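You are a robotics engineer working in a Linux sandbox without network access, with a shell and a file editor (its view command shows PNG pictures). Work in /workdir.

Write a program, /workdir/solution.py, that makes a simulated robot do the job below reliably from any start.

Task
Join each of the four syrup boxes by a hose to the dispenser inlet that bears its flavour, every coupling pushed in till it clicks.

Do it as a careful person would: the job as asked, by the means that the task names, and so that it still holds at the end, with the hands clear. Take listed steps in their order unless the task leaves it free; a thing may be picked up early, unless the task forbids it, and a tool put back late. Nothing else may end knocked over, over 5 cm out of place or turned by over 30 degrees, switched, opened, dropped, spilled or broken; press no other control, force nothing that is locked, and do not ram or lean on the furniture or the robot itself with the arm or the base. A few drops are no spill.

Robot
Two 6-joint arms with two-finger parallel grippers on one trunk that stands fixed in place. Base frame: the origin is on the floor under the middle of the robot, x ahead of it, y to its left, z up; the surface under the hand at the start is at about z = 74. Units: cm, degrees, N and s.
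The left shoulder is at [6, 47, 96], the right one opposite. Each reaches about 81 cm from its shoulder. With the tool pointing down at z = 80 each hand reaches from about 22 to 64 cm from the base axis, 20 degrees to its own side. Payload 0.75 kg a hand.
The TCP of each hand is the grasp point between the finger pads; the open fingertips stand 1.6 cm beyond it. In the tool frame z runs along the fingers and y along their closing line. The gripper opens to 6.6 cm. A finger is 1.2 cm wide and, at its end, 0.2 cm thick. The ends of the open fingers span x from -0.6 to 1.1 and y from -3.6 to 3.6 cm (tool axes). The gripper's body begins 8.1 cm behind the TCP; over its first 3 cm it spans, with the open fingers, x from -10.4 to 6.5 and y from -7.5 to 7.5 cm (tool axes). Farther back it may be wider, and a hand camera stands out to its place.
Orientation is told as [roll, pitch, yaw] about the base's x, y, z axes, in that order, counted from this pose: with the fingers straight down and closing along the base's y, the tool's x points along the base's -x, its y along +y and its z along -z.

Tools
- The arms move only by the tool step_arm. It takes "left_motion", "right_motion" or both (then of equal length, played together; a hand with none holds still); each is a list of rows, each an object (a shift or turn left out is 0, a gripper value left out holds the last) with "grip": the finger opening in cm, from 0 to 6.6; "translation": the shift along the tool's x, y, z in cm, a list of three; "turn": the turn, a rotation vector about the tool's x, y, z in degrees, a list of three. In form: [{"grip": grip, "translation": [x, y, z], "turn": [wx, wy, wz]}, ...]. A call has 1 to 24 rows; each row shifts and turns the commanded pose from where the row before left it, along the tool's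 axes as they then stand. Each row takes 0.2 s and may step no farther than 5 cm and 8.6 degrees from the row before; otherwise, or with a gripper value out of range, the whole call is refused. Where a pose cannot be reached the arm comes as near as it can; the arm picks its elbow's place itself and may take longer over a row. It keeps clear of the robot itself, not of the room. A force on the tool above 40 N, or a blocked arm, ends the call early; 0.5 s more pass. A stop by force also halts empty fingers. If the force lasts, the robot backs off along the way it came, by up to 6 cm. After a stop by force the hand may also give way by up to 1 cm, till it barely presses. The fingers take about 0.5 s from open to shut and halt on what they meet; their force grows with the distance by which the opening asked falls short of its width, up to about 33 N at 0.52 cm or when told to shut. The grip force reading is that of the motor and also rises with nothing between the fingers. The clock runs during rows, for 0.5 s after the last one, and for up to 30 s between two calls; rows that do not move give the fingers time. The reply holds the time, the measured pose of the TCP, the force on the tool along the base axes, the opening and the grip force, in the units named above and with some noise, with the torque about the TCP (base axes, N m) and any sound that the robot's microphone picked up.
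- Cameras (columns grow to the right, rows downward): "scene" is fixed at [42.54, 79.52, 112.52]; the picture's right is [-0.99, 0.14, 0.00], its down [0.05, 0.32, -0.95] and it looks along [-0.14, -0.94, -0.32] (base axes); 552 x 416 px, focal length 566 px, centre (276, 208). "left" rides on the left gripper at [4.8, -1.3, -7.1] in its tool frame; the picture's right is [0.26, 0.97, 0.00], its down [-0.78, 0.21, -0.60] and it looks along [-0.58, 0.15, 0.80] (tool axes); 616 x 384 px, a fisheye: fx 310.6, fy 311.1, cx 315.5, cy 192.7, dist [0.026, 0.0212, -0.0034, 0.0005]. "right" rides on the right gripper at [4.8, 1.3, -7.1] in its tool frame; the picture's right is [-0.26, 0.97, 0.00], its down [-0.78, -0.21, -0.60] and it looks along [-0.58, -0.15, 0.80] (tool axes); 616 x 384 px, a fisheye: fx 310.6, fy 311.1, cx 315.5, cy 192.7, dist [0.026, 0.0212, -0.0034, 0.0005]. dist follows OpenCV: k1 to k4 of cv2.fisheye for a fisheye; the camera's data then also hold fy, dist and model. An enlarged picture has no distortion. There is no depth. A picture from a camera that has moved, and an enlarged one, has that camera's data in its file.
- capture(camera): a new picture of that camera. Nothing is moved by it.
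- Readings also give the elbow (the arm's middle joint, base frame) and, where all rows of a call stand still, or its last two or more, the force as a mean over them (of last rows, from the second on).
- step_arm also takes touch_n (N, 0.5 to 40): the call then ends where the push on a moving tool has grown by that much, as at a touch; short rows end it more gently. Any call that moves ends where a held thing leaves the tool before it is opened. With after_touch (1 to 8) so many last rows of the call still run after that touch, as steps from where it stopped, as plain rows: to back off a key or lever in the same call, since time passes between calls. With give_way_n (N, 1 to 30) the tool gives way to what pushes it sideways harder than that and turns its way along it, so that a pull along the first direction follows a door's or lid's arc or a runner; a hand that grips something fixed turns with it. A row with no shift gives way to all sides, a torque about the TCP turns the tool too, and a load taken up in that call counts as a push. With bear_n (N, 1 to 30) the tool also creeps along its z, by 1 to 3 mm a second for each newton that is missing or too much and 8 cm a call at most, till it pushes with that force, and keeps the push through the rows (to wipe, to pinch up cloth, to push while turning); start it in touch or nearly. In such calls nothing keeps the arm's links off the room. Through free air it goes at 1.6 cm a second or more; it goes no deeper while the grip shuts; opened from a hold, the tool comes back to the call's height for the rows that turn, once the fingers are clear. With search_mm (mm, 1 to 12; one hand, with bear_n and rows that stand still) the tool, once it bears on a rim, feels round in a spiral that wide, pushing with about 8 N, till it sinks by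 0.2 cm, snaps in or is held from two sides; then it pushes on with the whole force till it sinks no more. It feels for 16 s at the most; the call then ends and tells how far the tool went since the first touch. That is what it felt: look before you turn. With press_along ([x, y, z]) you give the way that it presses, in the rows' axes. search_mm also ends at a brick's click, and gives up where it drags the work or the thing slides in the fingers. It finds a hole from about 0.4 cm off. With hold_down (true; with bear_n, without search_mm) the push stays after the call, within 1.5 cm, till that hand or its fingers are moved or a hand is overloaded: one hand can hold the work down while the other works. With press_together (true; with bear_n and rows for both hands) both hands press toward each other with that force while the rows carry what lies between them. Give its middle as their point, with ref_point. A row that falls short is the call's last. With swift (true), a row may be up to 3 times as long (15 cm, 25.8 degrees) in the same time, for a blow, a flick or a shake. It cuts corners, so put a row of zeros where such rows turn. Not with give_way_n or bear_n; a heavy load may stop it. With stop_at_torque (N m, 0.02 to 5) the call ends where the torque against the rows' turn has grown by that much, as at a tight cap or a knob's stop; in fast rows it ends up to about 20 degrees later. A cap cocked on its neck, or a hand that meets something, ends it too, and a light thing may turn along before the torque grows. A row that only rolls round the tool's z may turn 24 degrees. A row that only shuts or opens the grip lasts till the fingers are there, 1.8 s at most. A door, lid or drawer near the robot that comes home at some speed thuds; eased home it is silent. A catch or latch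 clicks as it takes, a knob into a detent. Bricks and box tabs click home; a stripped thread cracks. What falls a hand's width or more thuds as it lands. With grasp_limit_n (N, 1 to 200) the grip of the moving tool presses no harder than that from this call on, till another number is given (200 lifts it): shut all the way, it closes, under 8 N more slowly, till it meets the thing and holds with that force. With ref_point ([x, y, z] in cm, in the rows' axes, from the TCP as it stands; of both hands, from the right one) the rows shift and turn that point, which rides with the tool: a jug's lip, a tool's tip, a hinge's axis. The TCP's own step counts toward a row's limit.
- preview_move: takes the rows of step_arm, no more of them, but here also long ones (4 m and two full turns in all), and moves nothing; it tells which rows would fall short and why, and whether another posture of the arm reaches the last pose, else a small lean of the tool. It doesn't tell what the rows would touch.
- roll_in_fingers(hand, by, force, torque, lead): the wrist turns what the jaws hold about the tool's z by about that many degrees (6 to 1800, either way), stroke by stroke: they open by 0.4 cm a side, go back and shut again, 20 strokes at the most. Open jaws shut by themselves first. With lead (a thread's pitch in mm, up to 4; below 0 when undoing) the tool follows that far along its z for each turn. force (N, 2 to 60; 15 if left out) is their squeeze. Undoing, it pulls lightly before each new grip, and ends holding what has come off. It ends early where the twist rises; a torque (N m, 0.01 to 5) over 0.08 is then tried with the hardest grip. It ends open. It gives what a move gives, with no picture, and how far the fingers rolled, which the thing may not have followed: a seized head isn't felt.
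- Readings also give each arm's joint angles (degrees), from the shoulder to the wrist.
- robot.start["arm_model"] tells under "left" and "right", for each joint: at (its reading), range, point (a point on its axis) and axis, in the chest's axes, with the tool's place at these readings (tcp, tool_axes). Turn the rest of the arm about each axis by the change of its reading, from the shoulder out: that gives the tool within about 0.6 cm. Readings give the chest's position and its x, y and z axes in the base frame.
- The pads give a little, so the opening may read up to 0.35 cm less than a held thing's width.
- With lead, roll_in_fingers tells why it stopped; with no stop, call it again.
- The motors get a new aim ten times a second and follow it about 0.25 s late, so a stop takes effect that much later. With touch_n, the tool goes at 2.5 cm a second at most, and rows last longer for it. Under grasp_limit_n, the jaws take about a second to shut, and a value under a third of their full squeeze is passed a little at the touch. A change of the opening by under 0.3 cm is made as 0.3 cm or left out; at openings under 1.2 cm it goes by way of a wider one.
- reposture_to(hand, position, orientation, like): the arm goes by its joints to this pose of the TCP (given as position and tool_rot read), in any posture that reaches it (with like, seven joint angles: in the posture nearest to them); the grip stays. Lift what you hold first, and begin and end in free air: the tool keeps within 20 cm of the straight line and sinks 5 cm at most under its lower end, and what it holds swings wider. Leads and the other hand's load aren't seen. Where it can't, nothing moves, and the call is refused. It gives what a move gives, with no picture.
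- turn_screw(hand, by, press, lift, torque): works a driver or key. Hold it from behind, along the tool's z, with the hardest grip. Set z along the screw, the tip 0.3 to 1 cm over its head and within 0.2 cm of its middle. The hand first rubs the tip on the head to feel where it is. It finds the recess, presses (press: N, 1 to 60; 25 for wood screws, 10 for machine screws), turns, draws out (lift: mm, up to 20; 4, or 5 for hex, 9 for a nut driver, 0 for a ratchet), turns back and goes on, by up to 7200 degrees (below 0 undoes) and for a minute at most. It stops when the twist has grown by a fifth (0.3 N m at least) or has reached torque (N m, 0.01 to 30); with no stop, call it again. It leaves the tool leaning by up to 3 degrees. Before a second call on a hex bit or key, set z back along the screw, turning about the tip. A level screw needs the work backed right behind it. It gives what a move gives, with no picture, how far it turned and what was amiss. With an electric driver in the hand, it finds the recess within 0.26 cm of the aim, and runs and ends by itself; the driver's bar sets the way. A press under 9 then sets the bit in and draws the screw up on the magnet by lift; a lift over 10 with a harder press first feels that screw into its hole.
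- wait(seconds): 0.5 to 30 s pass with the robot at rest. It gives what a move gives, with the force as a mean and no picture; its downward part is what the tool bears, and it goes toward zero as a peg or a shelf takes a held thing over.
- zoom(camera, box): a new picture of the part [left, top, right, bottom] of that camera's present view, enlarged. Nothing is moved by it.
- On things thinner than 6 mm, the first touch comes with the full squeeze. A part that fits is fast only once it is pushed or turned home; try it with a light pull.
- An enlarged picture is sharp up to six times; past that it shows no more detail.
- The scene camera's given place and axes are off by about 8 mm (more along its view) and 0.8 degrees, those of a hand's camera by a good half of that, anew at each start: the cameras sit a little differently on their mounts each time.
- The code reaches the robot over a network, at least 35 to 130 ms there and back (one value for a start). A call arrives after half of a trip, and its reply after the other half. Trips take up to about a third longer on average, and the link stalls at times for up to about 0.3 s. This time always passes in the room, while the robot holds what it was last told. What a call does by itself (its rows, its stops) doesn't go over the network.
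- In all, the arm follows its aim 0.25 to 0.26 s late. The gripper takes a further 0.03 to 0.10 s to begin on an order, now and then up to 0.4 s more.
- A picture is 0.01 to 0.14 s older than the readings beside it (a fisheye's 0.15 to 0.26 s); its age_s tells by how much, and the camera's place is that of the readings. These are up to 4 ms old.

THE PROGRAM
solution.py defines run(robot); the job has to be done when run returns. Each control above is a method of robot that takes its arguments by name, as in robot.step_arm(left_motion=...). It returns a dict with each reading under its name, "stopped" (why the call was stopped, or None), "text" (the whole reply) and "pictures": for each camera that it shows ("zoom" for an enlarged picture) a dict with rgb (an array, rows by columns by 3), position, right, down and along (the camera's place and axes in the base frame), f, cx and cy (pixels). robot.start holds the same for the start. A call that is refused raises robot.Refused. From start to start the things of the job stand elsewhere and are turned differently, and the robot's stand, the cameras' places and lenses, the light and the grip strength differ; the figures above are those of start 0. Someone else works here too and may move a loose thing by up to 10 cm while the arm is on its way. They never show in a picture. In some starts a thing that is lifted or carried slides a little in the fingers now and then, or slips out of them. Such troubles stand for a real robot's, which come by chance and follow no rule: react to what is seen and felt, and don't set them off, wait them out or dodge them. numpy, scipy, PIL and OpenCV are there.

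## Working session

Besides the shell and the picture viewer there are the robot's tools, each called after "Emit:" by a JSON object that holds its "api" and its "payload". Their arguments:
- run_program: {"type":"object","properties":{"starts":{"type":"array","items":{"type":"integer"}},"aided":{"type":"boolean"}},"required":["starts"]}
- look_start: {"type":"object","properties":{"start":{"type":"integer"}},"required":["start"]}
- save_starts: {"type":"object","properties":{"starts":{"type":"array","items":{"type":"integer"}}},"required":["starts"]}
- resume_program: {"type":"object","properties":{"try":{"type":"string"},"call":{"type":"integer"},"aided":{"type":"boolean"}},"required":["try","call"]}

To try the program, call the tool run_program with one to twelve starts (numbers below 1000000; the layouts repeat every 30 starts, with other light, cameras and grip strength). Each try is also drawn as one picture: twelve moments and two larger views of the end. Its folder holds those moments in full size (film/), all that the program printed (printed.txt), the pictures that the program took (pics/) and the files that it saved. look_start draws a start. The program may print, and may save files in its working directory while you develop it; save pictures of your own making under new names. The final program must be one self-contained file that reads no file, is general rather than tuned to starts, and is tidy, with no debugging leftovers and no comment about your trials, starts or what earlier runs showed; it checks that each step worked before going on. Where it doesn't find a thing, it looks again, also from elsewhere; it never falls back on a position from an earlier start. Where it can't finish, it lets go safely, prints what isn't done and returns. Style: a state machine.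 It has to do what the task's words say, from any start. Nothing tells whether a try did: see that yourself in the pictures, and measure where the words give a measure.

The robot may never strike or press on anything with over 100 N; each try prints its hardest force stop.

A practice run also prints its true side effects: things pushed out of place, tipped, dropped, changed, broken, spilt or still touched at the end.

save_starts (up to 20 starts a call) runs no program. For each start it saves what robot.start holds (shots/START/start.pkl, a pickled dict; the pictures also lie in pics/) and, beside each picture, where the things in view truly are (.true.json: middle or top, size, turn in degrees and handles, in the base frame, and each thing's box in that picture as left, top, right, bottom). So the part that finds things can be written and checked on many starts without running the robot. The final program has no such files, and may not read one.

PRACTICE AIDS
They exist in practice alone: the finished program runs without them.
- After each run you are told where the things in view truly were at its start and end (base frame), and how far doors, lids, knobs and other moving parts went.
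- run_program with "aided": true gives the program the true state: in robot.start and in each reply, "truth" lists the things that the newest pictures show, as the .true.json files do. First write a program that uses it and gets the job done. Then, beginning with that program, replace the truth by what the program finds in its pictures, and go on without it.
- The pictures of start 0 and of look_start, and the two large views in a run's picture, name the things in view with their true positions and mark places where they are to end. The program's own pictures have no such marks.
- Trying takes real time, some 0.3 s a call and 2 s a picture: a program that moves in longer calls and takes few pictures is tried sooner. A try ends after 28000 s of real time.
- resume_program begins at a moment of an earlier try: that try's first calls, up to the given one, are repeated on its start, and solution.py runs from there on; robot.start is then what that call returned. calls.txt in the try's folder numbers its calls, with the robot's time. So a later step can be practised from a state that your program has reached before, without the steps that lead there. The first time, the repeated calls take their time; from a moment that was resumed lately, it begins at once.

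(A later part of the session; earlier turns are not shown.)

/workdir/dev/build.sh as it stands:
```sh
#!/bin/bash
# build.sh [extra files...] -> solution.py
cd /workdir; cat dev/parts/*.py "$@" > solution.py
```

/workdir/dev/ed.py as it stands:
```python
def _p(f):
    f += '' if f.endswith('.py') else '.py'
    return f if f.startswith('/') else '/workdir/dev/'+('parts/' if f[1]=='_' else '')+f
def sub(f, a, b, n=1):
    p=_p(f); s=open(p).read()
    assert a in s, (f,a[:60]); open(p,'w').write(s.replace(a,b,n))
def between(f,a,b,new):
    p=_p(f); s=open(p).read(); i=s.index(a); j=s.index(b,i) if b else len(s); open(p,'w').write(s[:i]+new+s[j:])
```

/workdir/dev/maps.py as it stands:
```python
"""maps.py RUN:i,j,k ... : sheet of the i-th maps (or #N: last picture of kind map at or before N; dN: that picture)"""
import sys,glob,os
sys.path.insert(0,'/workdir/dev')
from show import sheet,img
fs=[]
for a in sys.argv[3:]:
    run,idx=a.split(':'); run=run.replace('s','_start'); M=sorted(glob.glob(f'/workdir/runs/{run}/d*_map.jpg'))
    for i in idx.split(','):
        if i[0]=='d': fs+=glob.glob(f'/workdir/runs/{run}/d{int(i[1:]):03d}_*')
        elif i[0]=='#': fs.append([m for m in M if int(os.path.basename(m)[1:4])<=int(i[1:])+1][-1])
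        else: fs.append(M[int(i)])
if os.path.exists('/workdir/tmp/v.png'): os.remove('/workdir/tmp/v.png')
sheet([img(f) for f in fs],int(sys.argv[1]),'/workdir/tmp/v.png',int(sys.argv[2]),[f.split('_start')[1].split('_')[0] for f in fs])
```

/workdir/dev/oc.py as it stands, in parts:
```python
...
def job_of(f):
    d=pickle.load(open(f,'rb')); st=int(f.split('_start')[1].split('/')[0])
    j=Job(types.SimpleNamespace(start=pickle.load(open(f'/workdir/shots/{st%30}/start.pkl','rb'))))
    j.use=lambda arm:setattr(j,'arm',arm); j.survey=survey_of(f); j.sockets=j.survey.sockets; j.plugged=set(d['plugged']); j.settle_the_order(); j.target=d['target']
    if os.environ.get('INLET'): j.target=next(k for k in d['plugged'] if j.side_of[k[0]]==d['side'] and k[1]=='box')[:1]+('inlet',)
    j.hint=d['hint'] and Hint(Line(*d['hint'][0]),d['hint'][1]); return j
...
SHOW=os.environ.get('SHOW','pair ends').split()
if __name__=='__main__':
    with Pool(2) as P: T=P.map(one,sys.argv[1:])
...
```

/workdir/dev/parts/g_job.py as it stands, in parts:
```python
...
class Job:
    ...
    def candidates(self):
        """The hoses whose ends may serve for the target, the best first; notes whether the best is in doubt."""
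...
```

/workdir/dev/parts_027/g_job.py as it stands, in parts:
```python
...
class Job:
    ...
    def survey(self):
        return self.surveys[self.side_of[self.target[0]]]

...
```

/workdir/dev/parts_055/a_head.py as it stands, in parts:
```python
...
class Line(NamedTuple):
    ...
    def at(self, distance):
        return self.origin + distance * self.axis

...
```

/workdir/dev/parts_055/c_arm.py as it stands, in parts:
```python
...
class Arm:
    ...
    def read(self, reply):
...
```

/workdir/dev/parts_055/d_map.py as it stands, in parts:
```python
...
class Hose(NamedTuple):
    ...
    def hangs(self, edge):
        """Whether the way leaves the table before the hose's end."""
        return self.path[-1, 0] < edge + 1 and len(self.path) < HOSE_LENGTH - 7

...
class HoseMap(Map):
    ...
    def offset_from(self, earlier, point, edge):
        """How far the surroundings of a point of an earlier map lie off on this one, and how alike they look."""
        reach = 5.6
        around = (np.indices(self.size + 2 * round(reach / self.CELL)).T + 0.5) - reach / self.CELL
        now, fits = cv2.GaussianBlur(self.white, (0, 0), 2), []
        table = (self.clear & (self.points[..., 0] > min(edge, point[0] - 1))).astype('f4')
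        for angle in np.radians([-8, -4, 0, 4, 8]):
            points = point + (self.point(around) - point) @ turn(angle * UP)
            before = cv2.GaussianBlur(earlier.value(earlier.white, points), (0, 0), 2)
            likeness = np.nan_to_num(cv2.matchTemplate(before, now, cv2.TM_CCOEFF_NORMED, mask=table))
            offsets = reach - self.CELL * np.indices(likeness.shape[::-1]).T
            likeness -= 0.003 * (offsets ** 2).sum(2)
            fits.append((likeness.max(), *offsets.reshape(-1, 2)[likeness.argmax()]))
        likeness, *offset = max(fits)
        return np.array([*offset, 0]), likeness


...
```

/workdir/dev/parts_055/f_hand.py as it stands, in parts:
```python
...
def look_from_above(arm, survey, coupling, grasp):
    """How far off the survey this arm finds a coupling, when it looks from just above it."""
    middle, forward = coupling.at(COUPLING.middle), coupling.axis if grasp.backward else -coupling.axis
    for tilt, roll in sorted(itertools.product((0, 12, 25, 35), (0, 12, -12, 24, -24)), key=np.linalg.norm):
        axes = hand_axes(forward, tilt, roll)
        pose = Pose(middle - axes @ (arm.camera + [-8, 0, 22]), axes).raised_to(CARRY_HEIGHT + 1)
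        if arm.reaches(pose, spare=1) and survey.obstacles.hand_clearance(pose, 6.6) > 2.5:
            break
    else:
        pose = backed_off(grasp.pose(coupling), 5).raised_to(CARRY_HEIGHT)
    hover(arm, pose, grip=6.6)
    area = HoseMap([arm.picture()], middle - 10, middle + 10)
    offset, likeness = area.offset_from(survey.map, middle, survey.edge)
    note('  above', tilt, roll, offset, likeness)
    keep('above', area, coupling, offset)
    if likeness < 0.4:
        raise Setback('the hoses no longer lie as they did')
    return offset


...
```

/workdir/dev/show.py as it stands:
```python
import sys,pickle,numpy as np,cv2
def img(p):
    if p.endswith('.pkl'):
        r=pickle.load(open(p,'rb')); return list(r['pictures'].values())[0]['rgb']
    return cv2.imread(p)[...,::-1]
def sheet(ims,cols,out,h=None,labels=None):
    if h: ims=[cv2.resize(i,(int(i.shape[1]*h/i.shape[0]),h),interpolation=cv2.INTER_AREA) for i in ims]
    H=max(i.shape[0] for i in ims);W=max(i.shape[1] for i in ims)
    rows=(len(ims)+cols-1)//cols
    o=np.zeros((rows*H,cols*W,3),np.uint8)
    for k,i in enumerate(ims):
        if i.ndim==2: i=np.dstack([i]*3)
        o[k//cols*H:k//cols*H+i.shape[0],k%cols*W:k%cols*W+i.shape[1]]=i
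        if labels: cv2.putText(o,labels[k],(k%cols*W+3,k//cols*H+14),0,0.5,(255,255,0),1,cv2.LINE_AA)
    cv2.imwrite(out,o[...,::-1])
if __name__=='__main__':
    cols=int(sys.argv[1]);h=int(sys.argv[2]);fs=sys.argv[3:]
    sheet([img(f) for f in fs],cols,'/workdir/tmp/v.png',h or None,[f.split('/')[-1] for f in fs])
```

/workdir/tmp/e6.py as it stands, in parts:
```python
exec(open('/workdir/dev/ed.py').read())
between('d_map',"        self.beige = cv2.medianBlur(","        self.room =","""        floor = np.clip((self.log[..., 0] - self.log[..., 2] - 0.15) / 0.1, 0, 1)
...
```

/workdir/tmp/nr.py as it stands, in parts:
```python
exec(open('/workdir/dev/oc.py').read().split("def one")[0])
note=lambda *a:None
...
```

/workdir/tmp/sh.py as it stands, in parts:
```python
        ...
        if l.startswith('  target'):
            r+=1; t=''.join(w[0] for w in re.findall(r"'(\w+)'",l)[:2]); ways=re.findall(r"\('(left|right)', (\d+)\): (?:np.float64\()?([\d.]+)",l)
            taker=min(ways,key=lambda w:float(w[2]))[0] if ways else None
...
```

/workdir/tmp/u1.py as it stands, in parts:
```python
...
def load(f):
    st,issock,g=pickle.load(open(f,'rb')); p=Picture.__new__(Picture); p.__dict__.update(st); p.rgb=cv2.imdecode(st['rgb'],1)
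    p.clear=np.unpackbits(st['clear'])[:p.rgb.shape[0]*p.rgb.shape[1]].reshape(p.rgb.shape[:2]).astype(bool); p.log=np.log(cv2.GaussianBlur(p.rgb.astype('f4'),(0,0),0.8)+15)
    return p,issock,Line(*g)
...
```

```bash
cd /workdir; awk '/#12[3-9]$|#13[0-1]$/' runs/056_start74/log.txt | grep -v "down" | cut -c1-190 | sed 's/np.float64//g'; grep -n "force" runs/056_start74/calls.txt | head -3 | cut -c1-300; python3 dev/maps.py 3 300 056s74:#123,#128,#131 056s82:#181,#186,#192,#197,#200,#205
```

```text
  survey s123 #123
[596] choose #123
  ends 16.0@[ -8.42 -26.16] 22.8@[ 49.61 -35.31] 28.3@[ 44.41 -35.4 ] 39.5@[ 29.76 -32.35]  #123
  target ('peach', 'inlet') {('right', 25): 0.0, ('right', 35): 0.0} 1 #123
  plan 0.00 right L([ 22.32 -26.45  74.9 ] [ 0.69 -0.73  0.  ]) Grasp(place=3.1, tilt=0, roll=-10, opening=3, backward=True, on_hose=True, deeper=0) draw_free  #123
  judge  #123
[596] go_to_coupling #124
  above 0 0 [-0.   0.2  0. ] 0.99 #124
  stretch [0. 0. 0.] 0.76 #125
[605] pick #126
  stretch [0. 0. 0.] 0.72 #126
  opening 0.62 #127
[617] draw_free #127
  squeeze 5.60 0.67 #127
[673] release #127
[676] look #127
  survey s128 #128
[688] choose #128
  ends 4.9@[ 47.94 -40.99] 29.5@[ 49.73 -35.38] 33.5@[-10.02 -37.16] 38.2@[ 42.32 -34.61]  #128
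  target ('peach', 'inlet') {('right', 25): 0.0, ('right', 35): 0.1} 1 #128
  plan 0.00 right L([ 50.72 -42.14  74.9 ] [-0.92  0.38  0.  ]) Grasp(place=3.3, tilt=25, roll=0, opening=3.4, backward=False, on_hose=False, deeper=0) carry  #128
  judge true 0.8  #128
[688] go_to_coupling #129
  above 0 0 [5.6 2.2 0. ] 0.43 #129
STOP right stopped in row 11 (right hand): the force on the tool passed its limit at 47 N (the readings are from after the stop); the commanded pose is now the measured one [ 51.86 -37.06  8
SETBACK go_to_coupling stopped in row 11 (right hand): the force on the tool passed its limit at 47 N (the readings are from after the stop); the commanded pose is now the measured one #130
[697] release #130
[699] look #130
  survey s131 #131
[709] choose #131
  ends 3.5@[ 47.89 -40.98] 26.6@[ 51.37 -33.64] 30.7@[ -8.51 -34.35] 41.1@[ 42.57 -32.81]  #131
  target ('peach', 'inlet') {('right', 25): 0.0, ('right', 35): 0.1} 1 #131
  plan 0.00 right L([ 50.49 -42.48  74.9 ] [-0.87  0.5   0.  ]) Grasp(place=2.9, tilt=35, roll=10, opening=3.4, backward=False, on_hose=False, deeper=0) carry  #131
  judge true 0.6  #131
```

View /workdir/tmp/v.png

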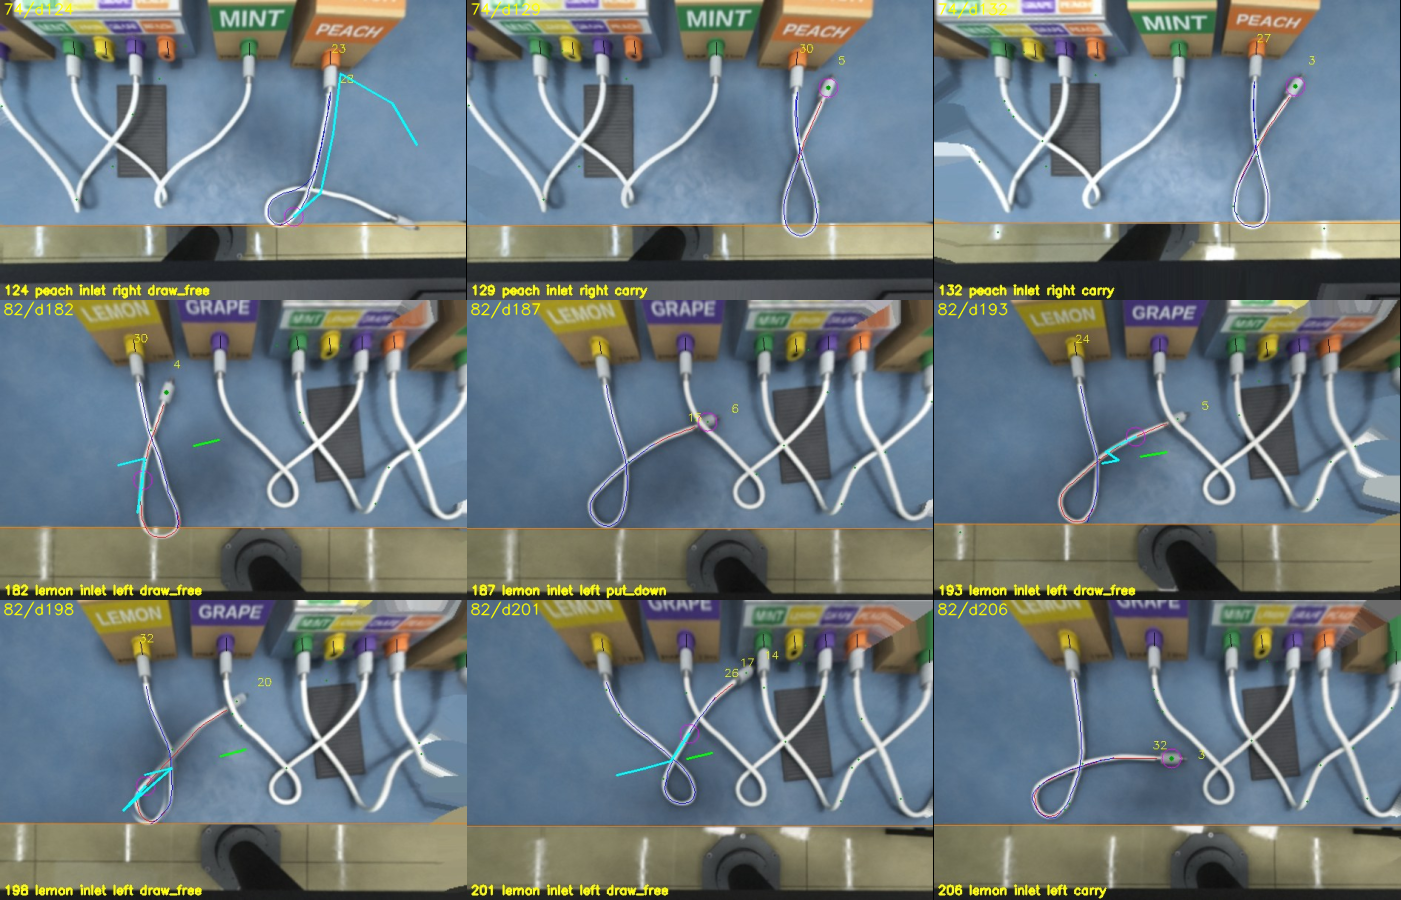

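```bash
cd /workdir; cat > tmp/ab.py <<'E'
import glob,re,numpy as np
R=[]
for d in sorted(glob.glob('/workdir/runs/05[2-9]*')+glob.glob('/workdir/runs/04[3-8]*')+glob.glob('/workdir/runs/06*')):
    try: L=open(d+'/log.txt').read().splitlines()
    except: continue
    for i,l in enumerate(L):
        if l.startswith('  plan'): hose='on_hose=True' in l; arm=l.split()[2]
        if l.startswith('  above'):
            o=np.array(re.search(r'\[(.*)\]',l).group(1).split(),float); k=float(l.split()[-2])
            rest=[]
            for m in L[i+1:]:
                if m.startswith('SETBACK') or 'opening' in m[:10]: break
                rest.append(m)
            nxt=next((np.array(re.search(r'\[(.*?)\]',x).group(1).split(),float) for x in rest if x.startswith('  lying') and float(x.split()[-2])>.62),None)
            R.append((d[-11:].replace('_start','s'),l.split('#')[-1],hose,o,k,m.startswith('SETBACK') and m[8:60],nxt))
print(len(R))
K=np.array([r[4] for r in R]); N=np.array([np.linalg.norm(r[3]) for r in R]); F=np.array([bool(r[5]) for r in R])
for lo,hi in [(0,.4),(.4,.5),(.5,.6),(.6,.7),(.7,.8),(.8,1.1)]:
    print(lo,hi,[f'{F[m].sum()}/{m.sum()}' for a,b in [(0,1.5),(1.5,3),(3,4),(4,5),(5,9)] for m in [(K>=lo)&(K<hi)&(N>=a)&(N<b)]])
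for r in R:
    if np.linalg.norm(r[3])>3.5 and r[4]>.4 and r[0][:3]>'051': print(r[:3],r[3][:2],r[4],r[5],r[6])
E
python3 tmp/ab.py; python3 - <<'E'
import cv2,glob,numpy as np
fs=glob.glob('/workdir/runs/056_start74/d130_*')+glob.glob('/workdir/runs/056_start82/d199_*')+glob.glob('/workdir/runs/054_start16/d097_*')
cv2.imwrite('/workdir/tmp/v.png',np.hstack([cv2.resize(cv2.imread(f),(300,300)) for f in fs]))
E
```

```text
1274
0 0.4 ['5/5', '4/4', '3/3', '5/5', '11/11']
0.4 0.5 ['4/21', '3/10', '1/3', '1/1', '3/5']
0.5 0.6 ['1/25', '1/20', '4/4', '2/3', '3/4']
0.6 0.7 ['7/58', '5/42', '1/4', '2/2', '3/3']
0.7 0.8 ['15/96', '7/59', '1/12', '1/2', '1/1']
0.8 1.1 ['52/638', '12/209', '4/19', '0/3', '0/1']
('052s10', '81', True) [ 3.4 -1.4] 0.92 False None
('052s13', '113', False) [ 1.8 -4.6] 0.54 False [-0.41  0.52 -0.34]
('052s21', '35', True) [ 2.8 -2.2] 0.9 False None
('052s23', '9', False) [-3.2  2. ] 0.83 go_to_coupling the coupling does not lie open where  None
('052s23', '170', True) [-5.6  1.8] 0.8 False None
('053s13', '33', True) [5. 2.] 0.5 False None
('053s13', '115', False) [-0.2 -3.6] 0.78 False [-0.32  1.71  0.53]
('053s20', '128', False) [-4.8 -3.2] 0.51 go_to_coupling the coupling does not lie open where  None
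('053s20', '138', True) [-1.8 -3.2] 0.78 go_to_coupling the hose does not lie where it was #1 None
('053s20', '142', True) [-1. -4.] 0.84 False None
('053s20', '148', True) [-1.8 -3.4] 0.79 False None
('053s23', '148', False) [-5.2  5.4] 3.4028234663852886e+38 go_to_coupling a pose is out of reach #149 None
('055s63', '240', False) [-0.   5.6] 0.48 False [-0.7  -2.2  -0.51]
('056s74', '129', False) [5.6 2.2] 0.43 go_to_coupling stopped in row 11 (right hand): the f None
```

View /workdir/tmp/v.png

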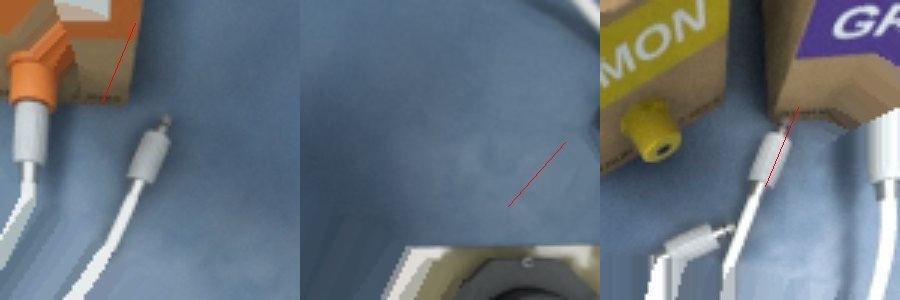

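```bash
cd /workdir; python3 - <<'E'
exec(open('/workdir/dev/ed.py').read())
sub('f_hand','''    if likeness < 0.4:
''','''    if likeness < (0.4 if np.linalg.norm(offset) < 4 else 0.65):
''')
sub('d_map','mask=table))\n','mask=table), posinf=0)\n')
sub('d_map','likeness -= 0.003 *','likeness -= 0.004 *')
E
dev/build.sh dev/dbg.py
```

```text
(no output)
```

Emit:
{"api": "run_program", "payload": {"starts": [60,66,67,68,71,72,75], "aided": true}}

```text
start 60: the program ran to its end; ended at 1193 s after 934 calls; force stops 0; side effects: none; picture: runs/057_start60/film.png
truly, at the start (base frame, cm): syrup hose middle [36.1, 21.2, 74.5]; hose coupling middle [31.9, 5.6, 74.9], turned 175.0 degrees; hose coupling middle [38.3, 5.2, 74.9], turned 173.0 degrees; syrup hose middle [46.3, 24.6, 74.5]; hose coupling middle [43.7, 8.7, 74.9], turned -179.0 degrees; hose coupling middle [50.1, 8.9, 74.9], turned 179.0 degrees; syrup hose middle [41.1, -32.2, 74.5]; hose coupling middle [33.7, -17.9, 74.9], turned -165.0 degrees; hose coupling middle [39.8, -16.1, 74.9], turned -166.0 degrees; syrup hose middle [50.7, -34.6, 74.5]; hose coupling middle [45.0, -19.5, 74.9], turned -171.0 degrees; hose coupling middle [51.3, -18.4, 74.9], turned -173.0 degrees; drip mat middle [45.8, -4.6, 74.2], turned -91.0 degrees; mint syrup box middle [66.0, -24.5, 79.7], turned -89.0 degrees; grape syrup box middle [67.9, 15.0, 79.7], turned -90.0 degrees; syrup dispenser middle [67.9, -5.0, 89.0], turned -90.0 degrees
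truly, at the end (base frame, cm): syrup hose middle [41.9, 3.7, 76.2]; hose coupling middle [54.9, 14.9, 78.2], turned 98.0 degrees; hose coupling middle [54.9, -7.5, 78.2], turned 93.0 degrees; syrup hose middle [41.3, 12.9, 77.5]; hose coupling middle [53.7, 29.1, 78.2], turned 89.0 degrees; hose coupling middle [54.8, -2.5, 78.2], turned -90.0 degrees; syrup hose middle [40.5, -10.3, 77.3]; hose coupling middle [53.0, -24.6, 78.2], turned -87.0 degrees; hose coupling middle [54.9, 2.4, 78.2], turned 90.0 degrees; syrup hose middle [41.3, -25.1, 77.3]; hose coupling middle [54.1, -38.6, 78.2], turned 79.0 degrees; hose coupling middle [54.8, -12.5, 78.2], turned -90.0 degrees
rounds 19 setbacks 2 plugged 8

start 66: the program ran to its end; ended at 1203 s after 962 calls; force stops 0; side effects: none; picture: runs/057_start66/film.png
truly, at the start (base frame, cm): syrup hose middle [26.4, 25.1, 74.5]; hose coupling middle [27.9, 8.8, 74.9], turned -169.0 degrees; hose coupling middle [32.1, 10.6, 74.9], turned 11.0 degrees; syrup hose middle [42.8, 24.1, 74.7]; hose coupling middle [42.0, 8.0, 74.9], turned -5.0 degrees; hose coupling middle [48.0, 10.0, 75.1], turned -30.0 degrees; syrup hose middle [33.6, -39.4, 74.5]; hose coupling middle [36.1, -23.4, 74.9], turned 160.0 degrees; hose coupling middle [42.4, -25.9, 74.9], turned 123.0 degrees; syrup hose middle [43.6, -32.2, 74.9]; hose coupling middle [41.1, -16.1, 75.0], turned -151.0 degrees; hose coupling middle [47.4, -16.7, 74.9], turned 178.0 degrees; peach syrup box middle [61.0, -40.8, 79.7], turned -97.0 degrees; mint syrup box middle [61.7, -23.8, 79.7], turned -89.0 degrees; drip mat middle [37.7, -5.8, 74.2], turned -81.0 degrees; syrup dispenser middle [62.9, -5.0, 89.0], turned -90.0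 degrees
truly, at the end (base frame, cm): syrup hose middle [37.0, 3.7, 76.0]; hose coupling middle [49.9, 15.0, 78.2], turned -97.0 degrees; hose coupling middle [49.9, -7.4, 78.2], turned 93.0 degrees; syrup hose middle [35.6, 12.2, 76.8]; hose coupling middle [48.9, 27.8, 78.2], turned -74.0 degrees; hose coupling middle [49.8, -2.5, 78.2], turned 86.0 degrees; syrup hose middle [34.9, -10.4, 76.1]; hose coupling middle [49.8, 2.5, 78.2], turned 85.0 degrees; hose coupling middle [48.8, -24.0, 78.2], turned 90.0 degrees; syrup hose middle [34.7, -25.1, 76.5]; hose coupling middle [48.4, -39.1, 78.2], turned -101.0 degrees; hose coupling middle [49.9, -12.5, 78.2], turned -96.0 degrees; peach syrup box middle [61.3, -40.8, 79.7], turned -98.0 degrees; lemon syrup box middle [62.0, 28.5, 79.7], turned -87.0 degrees; mint syrup box middle [61.8, -23.8, 79.7], turned -89.0 degrees
rounds 18 setbacks 1 plugged 8

start 67: the program ran to its end; ended at 1002 s after 799 calls; force stops 0; side effects: none; picture: runs/057_start67/film.png
truly, at the start (base frame, cm): syrup hose middle [27.2, 29.0, 74.5]; hose coupling middle [29.0, 13.0, 74.9], turned -162.0 degrees; hose coupling middle [35.1, 14.9, 74.9], turned -163.0 degrees; syrup hose middle [44.4, 26.8, 74.5]; hose coupling middle [40.0, 11.3, 74.9], turned 174.0 degrees; hose coupling middle [46.3, 10.7, 74.9], turned 172.0 degrees; syrup hose middle [30.3, -30.6, 74.5]; hose coupling middle [27.3, -14.7, 74.9], turned 178.0 degrees; hose coupling middle [33.7, -14.8, 74.9], turned 177.0 degrees; syrup hose middle [41.0, -30.1, 74.5]; hose coupling middle [39.5, -14.0, 74.9], turned 173.0 degrees; hose coupling middle [45.9, -14.7, 74.9], turned 172.0 degrees; drip mat middle [39.3, 0.7, 74.2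], turned -87.0 degrees; grape syrup box middle [61.7, 19.6, 79.7], turned -88.0 degrees; syrup dispenser middle [62.9, 0.0, 89.0], turned -90.0 degrees; mint syrup box middle [61.8, -19.8, 79.7], turned -95.0 degrees
truly, at the end (base frame, cm): syrup hose middle [36.2, 7.8, 75.9]; hose coupling middle [48.7, 19.1, 78.2], turned -88.0 degrees; hose coupling middle [49.9, -2.5, 78.2], turned 93.0 degrees; syrup hose middle [36.0, 17.6, 77.6]; hose coupling middle [47.7, 33.4, 78.2], turned 91.0 degrees; hose coupling middle [49.8, 2.5, 78.2], turned 125.0 degrees; syrup hose middle [37.1, -5.0, 76.2]; hose coupling middle [48.8, -18.6, 78.2], turned -78.0 degrees; hose coupling middle [49.8, 7.4, 78.2], turned -83.0 degrees; syrup hose middle [35.3, -20.8, 76.3]; hose coupling middle [50.0, -7.5, 78.2], turned 172.0 degrees; hose coupling middle [49.4, -34.4, 78.2], turned -88.0 degrees; lemon syrup box middle [60.7, 33.1, 79.7], turned -92.0 degrees; peach syrup box middle [62.5, -34.5, 79.7], turned -90.0 degrees
rounds 14 setbacks 0 plugged 8

start 68: the program ran to its end; ended at 1013 s after 815 calls; force stops 0; side effects: none; picture: runs/057_start68/film.png
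truly, at the start (base frame, cm): syrup hose middle [26.9, 20.6, 74.5]; hose coupling middle [27.8, 4.5, 74.9], turned -166.0 degrees; hose coupling middle [34.0, 6.1, 74.9], turned -167.0 degrees; syrup hose middle [41.2, 25.2, 74.5]; hose coupling middle [39.6, 9.2, 74.9], turned -176.0 degrees; hose coupling middle [45.9, 9.8, 74.9], turned -178.0 degrees; syrup hose middle [29.5, -36.1, 74.5]; hose coupling middle [28.3, -20.0, 74.9], turned 172.0 degrees; hose coupling middle [34.6, -20.8, 74.9], turned 171.0 degrees; syrup hose middle [45.9, -29.9, 74.5]; hose coupling middle [40.3, -15.5, 74.9], turned -160.0 degrees; hose coupling middle [46.2, -13.3, 74.9], turned -163.0 degrees; drip mat middle [40.2, -4.2, 74.2], turned -89.0 degrees; mint syrup box middle [61.5, -25.1, 79.7], turned -93.0 degrees; peach syrup box middle [59.6, -39.1, 79.7], turned -93.0 degrees; syrup dispenser middle [62.9, -5.0, 89.0], turned -90.0 degrees
truly, at the end (base frame, cm): syrup hose middle [35.7, 3.0, 76.1]; hose coupling middle [47.4, 15.0, 78.2], turned -89.0 degrees; hose coupling middle [49.8, -7.4, 78.2], turned 101.0 degrees; syrup hose middle [35.7, 12.3, 77.0]; hose coupling middle [48.0, 28.9, 78.2], turned -94.0 degrees; hose coupling middle [49.9, -2.5, 78.2], turned -90.0 degrees; syrup hose middle [36.0, -10.2, 77.2]; hose coupling middle [48.5, -24.3, 78.2], turned -91.0 degrees; hose coupling middle [49.8, 2.5, 78.2], turned 91.0 degrees; syrup hose middle [35.0, -24.4, 77.7]; hose coupling middle [46.5, -38.4, 78.2], turned 85.0 degrees; hose coupling middle [49.9, -12.5, 78.2], turned 91.0 degrees; peach syrup box middle [59.6, -39.1, 79.7], turned -93.0 degrees; lemon syrup box middle [61.0, 29.5, 79.7], turned -88.0 degrees; mint syrup box middle [61.5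, -25.1, 79.7], turned -93.0 degrees
rounds 15 setbacks 0 plugged 8

start 71: the program ran to its end; ended at 922 s after 741 calls; force stops 0; side effects: none; picture: runs/057_start71/film.png
truly, at the start (base frame, cm): syrup hose middle [31.9, 36.7, 74.5]; hose coupling middle [33.8, 20.7, 74.9], turned -162.0 degrees; hose coupling middle [39.9, 22.6, 74.9], turned -163.0 degrees; syrup hose middle [50.4, 32.3, 74.5]; hose coupling middle [45.3, 16.9, 74.9], turned 172.0 degrees; hose coupling middle [51.7, 16.2, 74.9], turned 170.0 degrees; syrup hose middle [35.5, -24.2, 74.5]; hose coupling middle [31.9, -8.5, 74.9], turned -179.0 degrees; hose coupling middle [38.3, -8.3, 74.9], turned 180.0 degrees; syrup hose middle [52.2, -21.4, 74.5]; hose coupling middle [46.1, -6.9, 74.9], turned -162.0 degrees; hose coupling middle [52.1, -4.9, 74.9], turned -163.0 degrees; drip mat middle [44.7, 5.5, 74.2], turned -88.0 degrees; mint syrup box middle [67.9, -15.0, 79.7], turned -90.0 degrees; syrup dispenser middle [67.9, 5.0, 89.0], turned -90.0 degrees; peach syrup box middle [66.4, -29.7, 79.7], turned -94.0 degrees
truly, at the end (base frame, cm): syrup hose middle [41.1, 13.1, 76.2]; hose coupling middle [53.5, 24.7, 78.2], turned -89.0 degrees; hose coupling middle [54.9, 2.6, 78.2], turned 91.0 degrees; syrup hose middle [43.2, 22.9, 76.7]; hose coupling middle [54.8, 7.5, 78.2], turned 90.0 degrees; hose coupling middle [53.5, 39.0, 78.2], turned 92.0 degrees; syrup hose middle [42.0, -0.6, 77.0]; hose coupling middle [54.8, -14.9, 78.2], turned 81.0 degrees; hose coupling middle [54.9, 12.5, 78.2], turned 79.0 degrees; syrup hose middle [39.7, -14.4, 76.7]; hose coupling middle [54.9, -2.5, 78.2], turned 91.0 degrees; hose coupling middle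 [53.4, -28.7, 78.2], turned 81.0 degrees; lemon syrup box middle [66.5, 39.1, 79.7], turned -90.0 degrees
rounds 14 setbacks 0 plugged 8

start 72: the program ran to its end; ended at 1147 s after 882 calls; force stops 0; side effects: none; picture: runs/057_start72/film.png
truly, at the start (base frame, cm): syrup hose middle [33.2, 24.8, 74.5]; hose coupling middle [32.4, 8.7, 74.9], turned -173.0 degrees; hose coupling middle [38.7, 9.7, 74.9], turned -175.0 degrees; syrup hose middle [48.1, 27.7, 74.5]; hose coupling middle [46.3, 11.7, 74.9], turned -176.0 degrees; hose coupling middle [52.7, 12.2, 74.9], turned -178.0 degrees; syrup hose middle [37.1, -29.6, 74.5]; hose coupling middle [31.8, -14.3, 74.9], turned -174.0 degrees; hose coupling middle [38.0, -13.5, 74.9], turned 160.0 degrees; syrup hose middle [43.9, -32.4, 74.8]; hose coupling middle [45.4, -16.5, 74.9], turned 167.0 degrees; hose coupling middle [48.7, -17.3, 74.9], turned 173.0 degrees; drip mat middle [44.4, -0.5, 74.2], turned -85.0 degrees
truly, at the end (base frame, cm): syrup hose middle [41.6, 8.1, 76.9]; hose coupling middle [54.6, 20.3, 78.2], turned -98.0 degrees; hose coupling middle [55.0, -2.5, 78.2], turned 90.0 degrees; syrup hose middle [40.1, 16.9, 77.6]; hose coupling middle [50.9, 33.1, 78.2], turned 94.0 degrees; hose coupling middle [55.0, 2.5, 78.2], turned 93.0 degrees; syrup hose middle [41.3, -4.4, 77.2]; hose coupling middle [53.6, -19.1, 78.1], turned -72.0 degrees; hose coupling middle [55.0, 7.5, 78.2], turned 88.0 degrees; syrup hose middle [40.0, -20.3, 76.5]; hose coupling middle [54.9, -7.5, 78.2], turned 91.0 degrees; hose coupling middle [54.0, -33.8, 78.2], turned -93.0 degrees; lemon syrup box middle [63.9, 33.4, 79.7], turned -89.0 degrees
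rounds 21 setbacks 7 plugged 8

start 75: the program ran to its end; ended at 1473 s after 1060 calls; force stops 1, the hardest at 40 N; side effects: none; picture: runs/057_start75/film.png
truly, at the start (base frame, cm): syrup hose middle [34.8, 23.8, 74.5]; hose coupling middle [31.9, 7.9, 74.9], turned 180.0 degrees; hose coupling middle [38.3, 8.0, 74.9], turned 178.0 degrees; syrup hose middle [45.0, 23.1, 74.5]; hose coupling middle [43.7, 7.0, 74.9], turned -174.0 degrees; hose coupling middle [50.1, 7.8, 74.9], turned -176.0 degrees; syrup hose middle [31.4, -32.5, 74.5]; hose coupling middle [32.8, -16.4, 74.9], turned -16.0 degrees; hose coupling middle [39.0, -18.2, 74.9], turned -16.0 degrees; syrup hose middle [41.5, -31.5, 74.5]; hose coupling middle [44.1, -15.6, 74.9], turned 158.0 degrees; hose coupling middle [50.1, -17.9, 74.9], turned 157.0 degrees; drip mat middle [42.4, -4.9, 74.2], turned -93.0 degrees; grape syrup box middle [67.9, 15.0, 79.7], turned -90.0 degrees; syrup dispenser middle [67.9, -5.0, 89.0], turned -90.0 degrees
truly, at the end (base frame, cm): syrup hose middle [39.1, 4.3, 76.0]; hose coupling middle [52.3, 13.5, 78.2], turned -88.0 degrees; hose coupling middle [53.2, -4.7, 78.2], turned -102.0 degrees; syrup hose middle [40.1, 15.0, 76.3]; hose coupling middle [53.9, 0.2, 78.2], turned -103.0 degrees; hose coupling middle [54.8, 28.5, 78.2], turned -103.0 degrees; syrup hose middle [37.5, -15.5, 76.5]; hose coupling middle [54.3, -24.2, 78.2], turned -91.0 degrees; hose coupling middle [44.6, 2.8, 74.9], turned 152.0 degrees; syrup hose middle [41.3, -16.8, 79.6]; hose coupling middle [52.4, -9.7, 78.2], turned 80.0 degrees; hose coupling middle [54.4, -34.7, 78.2], turned -103.0 degrees
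rounds 100 setbacks 13 plugged 7
Not done: no coupling has clicked into the mint inlet.
```

```bash
cd /workdir; python3 dev/sum.py 057
```

```text
== 057_start60
 | gb m11 L TUG#3 | gb m11 L OK | mb m8 R TUG#27 | mb m9 R OK | gi m28 L shift | gi m48 R pivot OK | mi m25 R shift | mi m13 R OK | lb m3 L OK | li m17 L TUG#133 | li m17 L TUG#138 !!pick fingers do not hold what they should #142 | li m27 L TUG#143 !!pick fingers do not hold what they should #147 | li m21 L shift p4.1 | li m30 R OK | pb m1 R OK | pi m18 R TUG#192 | pi m31 R OK || PAIRS ['grb gri', 'leb lei', 'mib mii', 'peb pei'] #219
== 057_start66
 | gb m10 L TUG#3 | gb m10 L OK | mb m4 R TUG#28 | mb m4 R OK | mi m42 R TUG#53 | gi m26 L shift | gi m32 R OK | mi m36 R OK | lb m8 L OK | li m26 L TUG#133 | li m7 R !!pick coupling does not lie open where it was #143 | li m1 L TUG#144 | li m25 L OK | pb m16 R OK | pi m24 R OK || PAIRS ['grb gri', 'leb lei', 'mib mii', 'peb pei'] #214
== 057_start67
 | gb m9 L TUG#3 | gb m8 L OK | mb m8 R TUG#30 | mb m11 R OK | gi m23 L OK | mi m26 R shift | mi m14 L p3.9 OK | lb m4 L OK | li m22 L pivot OK | pb m4 R OK(17,12) | pi m22 R TUG#185 | pi m31 R OK || PAIRS ['grb gri', 'leb lei', 'mib mii', 'peb pei'] #216
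== 057_start68
 | gb m11 L TUG#3 | gb m11 L OK | mb m10 R TUG#30 | mb m10 R OK | gi m25 L shift | gi m46 R OK | mi m23 R OK | lb m4 L OK | li m20 L TUG#124 | li m20 R OK | pb m4 R OK | pi m18 R TUG#173 | pi m16 R OK || PAIRS ['grb gri', 'leb lei', 'mib mii', 'peb pei'] #206
== 057_start71
 | mb m12 R TUG#3 | mb m12 R OK | gb m9 L TUG#29 | gb m8 L OK | mi m27 R shift | mi m47 L OK | gi m25 L p3.9 OK | pb m5 R OK | pi m30 R TUG#116 | pi m30 R OK | lb m4 L OK | li m22 L OK || PAIRS ['grb gri', 'leb lei', 'mib mii', 'peb pei'] #190
== 057_start72
 | mb m4 R TUG#3 | mb m12 R OK | gb m12 L TUG#26 | gb m11 L OK | mi m25 R shift | mi m33 L pivot OK | gi m27 L shift | gi m24 R !!insert socket lost from sight #94 !!gi m12 choose no coupling can grasped #95 !!gi m2 choose it not clear which coupling ends hose #96 !!gi m15 choose no coupling can grasped #97 | gi m1 R shift ? WRONG#98 !!go_to_coupling coupling does not lie open wh #102 !!gi m17 choose no coupling can grasped #103 | gi m4 L TUG#104 ? !!draw_free hose caught #108 | gi m9 R OK | pb m5 R OK | pi m30 R OK | lb m4 L OK | li m24 L pivot OK || PAIRS ['grb gri', 'leb lei', 'mib mii', 'peb pei'] #213
== 057_start75
 | gb m7 L TUG#3 | gb m12 L OK | mb m6 R TUG#26 | mb m8 R OK | gi m25 R shift p3.3b | gi m37 R OK | mi m24 R shift | mi m0 L TUG#82 !!draw_free hose caught #86 | mi m5 R TUG#87 !!pick fingers do not hold what they should #91 | mi m17 R TUG#92 !!go_to_coupling hose does not lie where it wa #95 | mi m1 R TUG#96 !!draw_free hose caught #100 | mi m2 R TUG#101 !!draw_free hose caught #105 !!mi m0 choose it not clear which coupling ends hose #106 | mi m15 R TUG#107 !!pick fingers do not hold what they should #111 | mi m5 R TUG#112 | lb m4 L OK | li m30 L shift | li m46 R OK | pb m4 R OK | pi m29 R OK | mi m12 R p3.9 !!carry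 socket out of reach #210 !!put_down stopped in row 13 (right hand): for #210 | mi m1 L shift p3.3b !!go_to_coupling hoses no longer lie as they d #213 | mi m3 L shift p2.2b !!go_to_coupling hoses no longer lie as they d #216 | mi m0 R shift !!go_to_coupling coupling does not lie open wh #221 | mi m1 R TUG#222 !!draw_free hose caught #226 || PAIRS ['grb gri', 'leb lei', 'lo mib', 'peb pei'] #230
```

```bash
cd /workdir; python3 dev/maps.py 4 260 057s75:#77,#82,#87,#92,#96,#101,#107,#112,#117,#204,#211,#222
```

```text
(no output)
```

View /workdir/tmp/v.png

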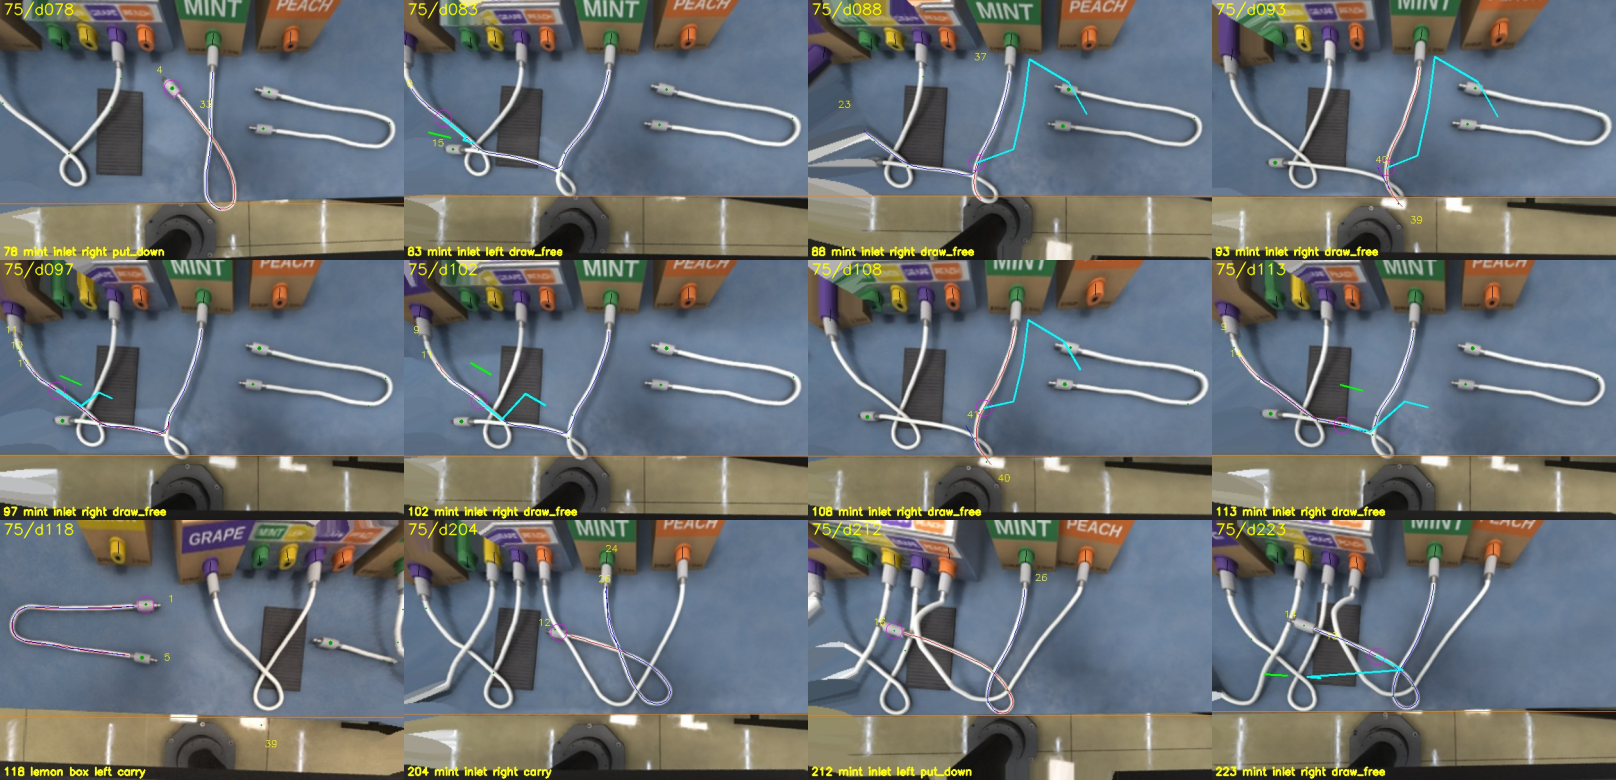

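```bash
cd /workdir; cat > dev/rg.py <<'E'
"""rg.py NAME [runs-glob]: is the best far end right, on all saved surveys with truth?"""
exec(open('/workdir/dev/oc.py').read().split("def one")[0])
note=lambda *a:None
def one(f):
    d=pickle.load(open(f,'rb'))
    if not d.get('truth') or not d['target'] or d['target'][1]!='inlet' or (d['target'][0],'box') not in d['plugged']: return
    try:
        j=job_of(f)
        if j.side_of[j.target[0]]!=d['side']: return
        a=j.survey.plugged[j.anchor].at(2.85); H=[h for h in d['truth'] if len(h)==2 and any(np.linalg.norm(c-a)<5 and c[2]>77.9 for c in h)]
        if not H: return
        t=max(H[0],key=lambda c:np.linalg.norm(c-a)+50*(c[2]<77.9))
        if t[2]>77.9: return
        hoses=j.candidates()
    except Setback: return
    ok=[h.hangs(j.survey.edge) or h.end.at(3)[0]<j.survey.edge+2 if t[2]<73.5 else np.linalg.norm((h.end.at(2.85)-t)[:2])<5 for h in hoses]
    g=min([h.cost for h,o in zip(hoses,ok) if o]+[99]); b=min([h.cost for h,o in zip(hoses,ok) if not o]+[99])
    return f.split('/')[-2].replace('_start','s')+':'+str(int(f[-7:-4])),round(float(b-g),1)
if __name__=='__main__':
    fs=sorted(f for g in (sys.argv[2:] or ['05[2-9]','06']) for f in glob.glob(f'/workdir/runs/{g}*/s*.pkl'))
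    with Pool(2) as P: R=dict(r for r in P.map(one,fs,4) if r)
    pickle.dump(R,open(f'/workdir/tmp/rg_{sys.argv[1]}.pkl','wb')); v=np.array(list(R.values()))
    print(len(R),'wrong',(v<0).sum(),'<4',(v<4).sum(),'<8',(v<8).sum(),' '.join(f'{k}={m}' for k,m in R.items() if m<2))
E
export OMP_NUM_THREADS=1 OPENBLAS_NUM_THREADS=1; cp -r dev/parts dev/parts_057; time python3 dev/rg.py a; grep -E "ends|rest" runs/057_start75/log.txt | awk '/#(81|82|87|92|96)$/' | cut -c1-160
```

```text
388 wrong 30 <4 48 <8 62 052s10:129=1.1 052s10:134=-0.1 052s10:140=1.7 052s19:221=-1.1 053s13:180=-13.9 053s3:101=-2.0 053s3:205=-3.6 053s3:215=-1.7 053s3:220=-0.4 053s3:245=-1.1 053s4:110=-0.3 053s4:115=1.3 053s9:85=-0.1 053s9:157=-7.0 053s9:167=-1.7 055s92:51=1.7 056s70:57=-1.9 056s74:123=-83.0 057s66:144=-1.2 057s72:95=-75.6 057s72:96=-74.2 057s72:97=-71.8 057s72:98=-19.0 057s72:103=-73.7 057s72:104=-3.9 057s75:82=-4.9 057s75:87=-20.6 057s75:92=-77.0 057s75:96=-89.3 057s75:101=-89.6 057s75:106=0.5 057s75:107=-73.9 057s75:112=-89.7 057s75:211=1.1 057s75:222=-0.9 057s75:229=-72.4
  rest 3.71 L([38.7  10.81 74.9 ] [-0.16 -0.99  0.  ]) 0 #81
  ends 10.1@[48.15 14.28] 10.3@[52.39 17.12] 15.0@[37.77  7.01] 17.7@[ -0.55 -16.69]  #82
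  ends 18.1@[ -2.05 -18.36] 23.2@[43.64  7.96] 36.7@[ 60.66 -15.26] 38.7@[39.6   3.87]  #87
  ends 22.0@[ -1.21 -22.6 ] 39.4@[ 26.52 -21.85] 39.7@[ 31.29 -19.15] 43.3@[ 36.5 -19.4]  #92
  ends 9.7@[47.1 12. ] 10.9@[49.93 13.51] 11.3@[44.29  9.87] 16.7@[ -0.53 -21.05]  #96
real	8m11.035s
user	15m31.551s
sys	0m17.173s
```

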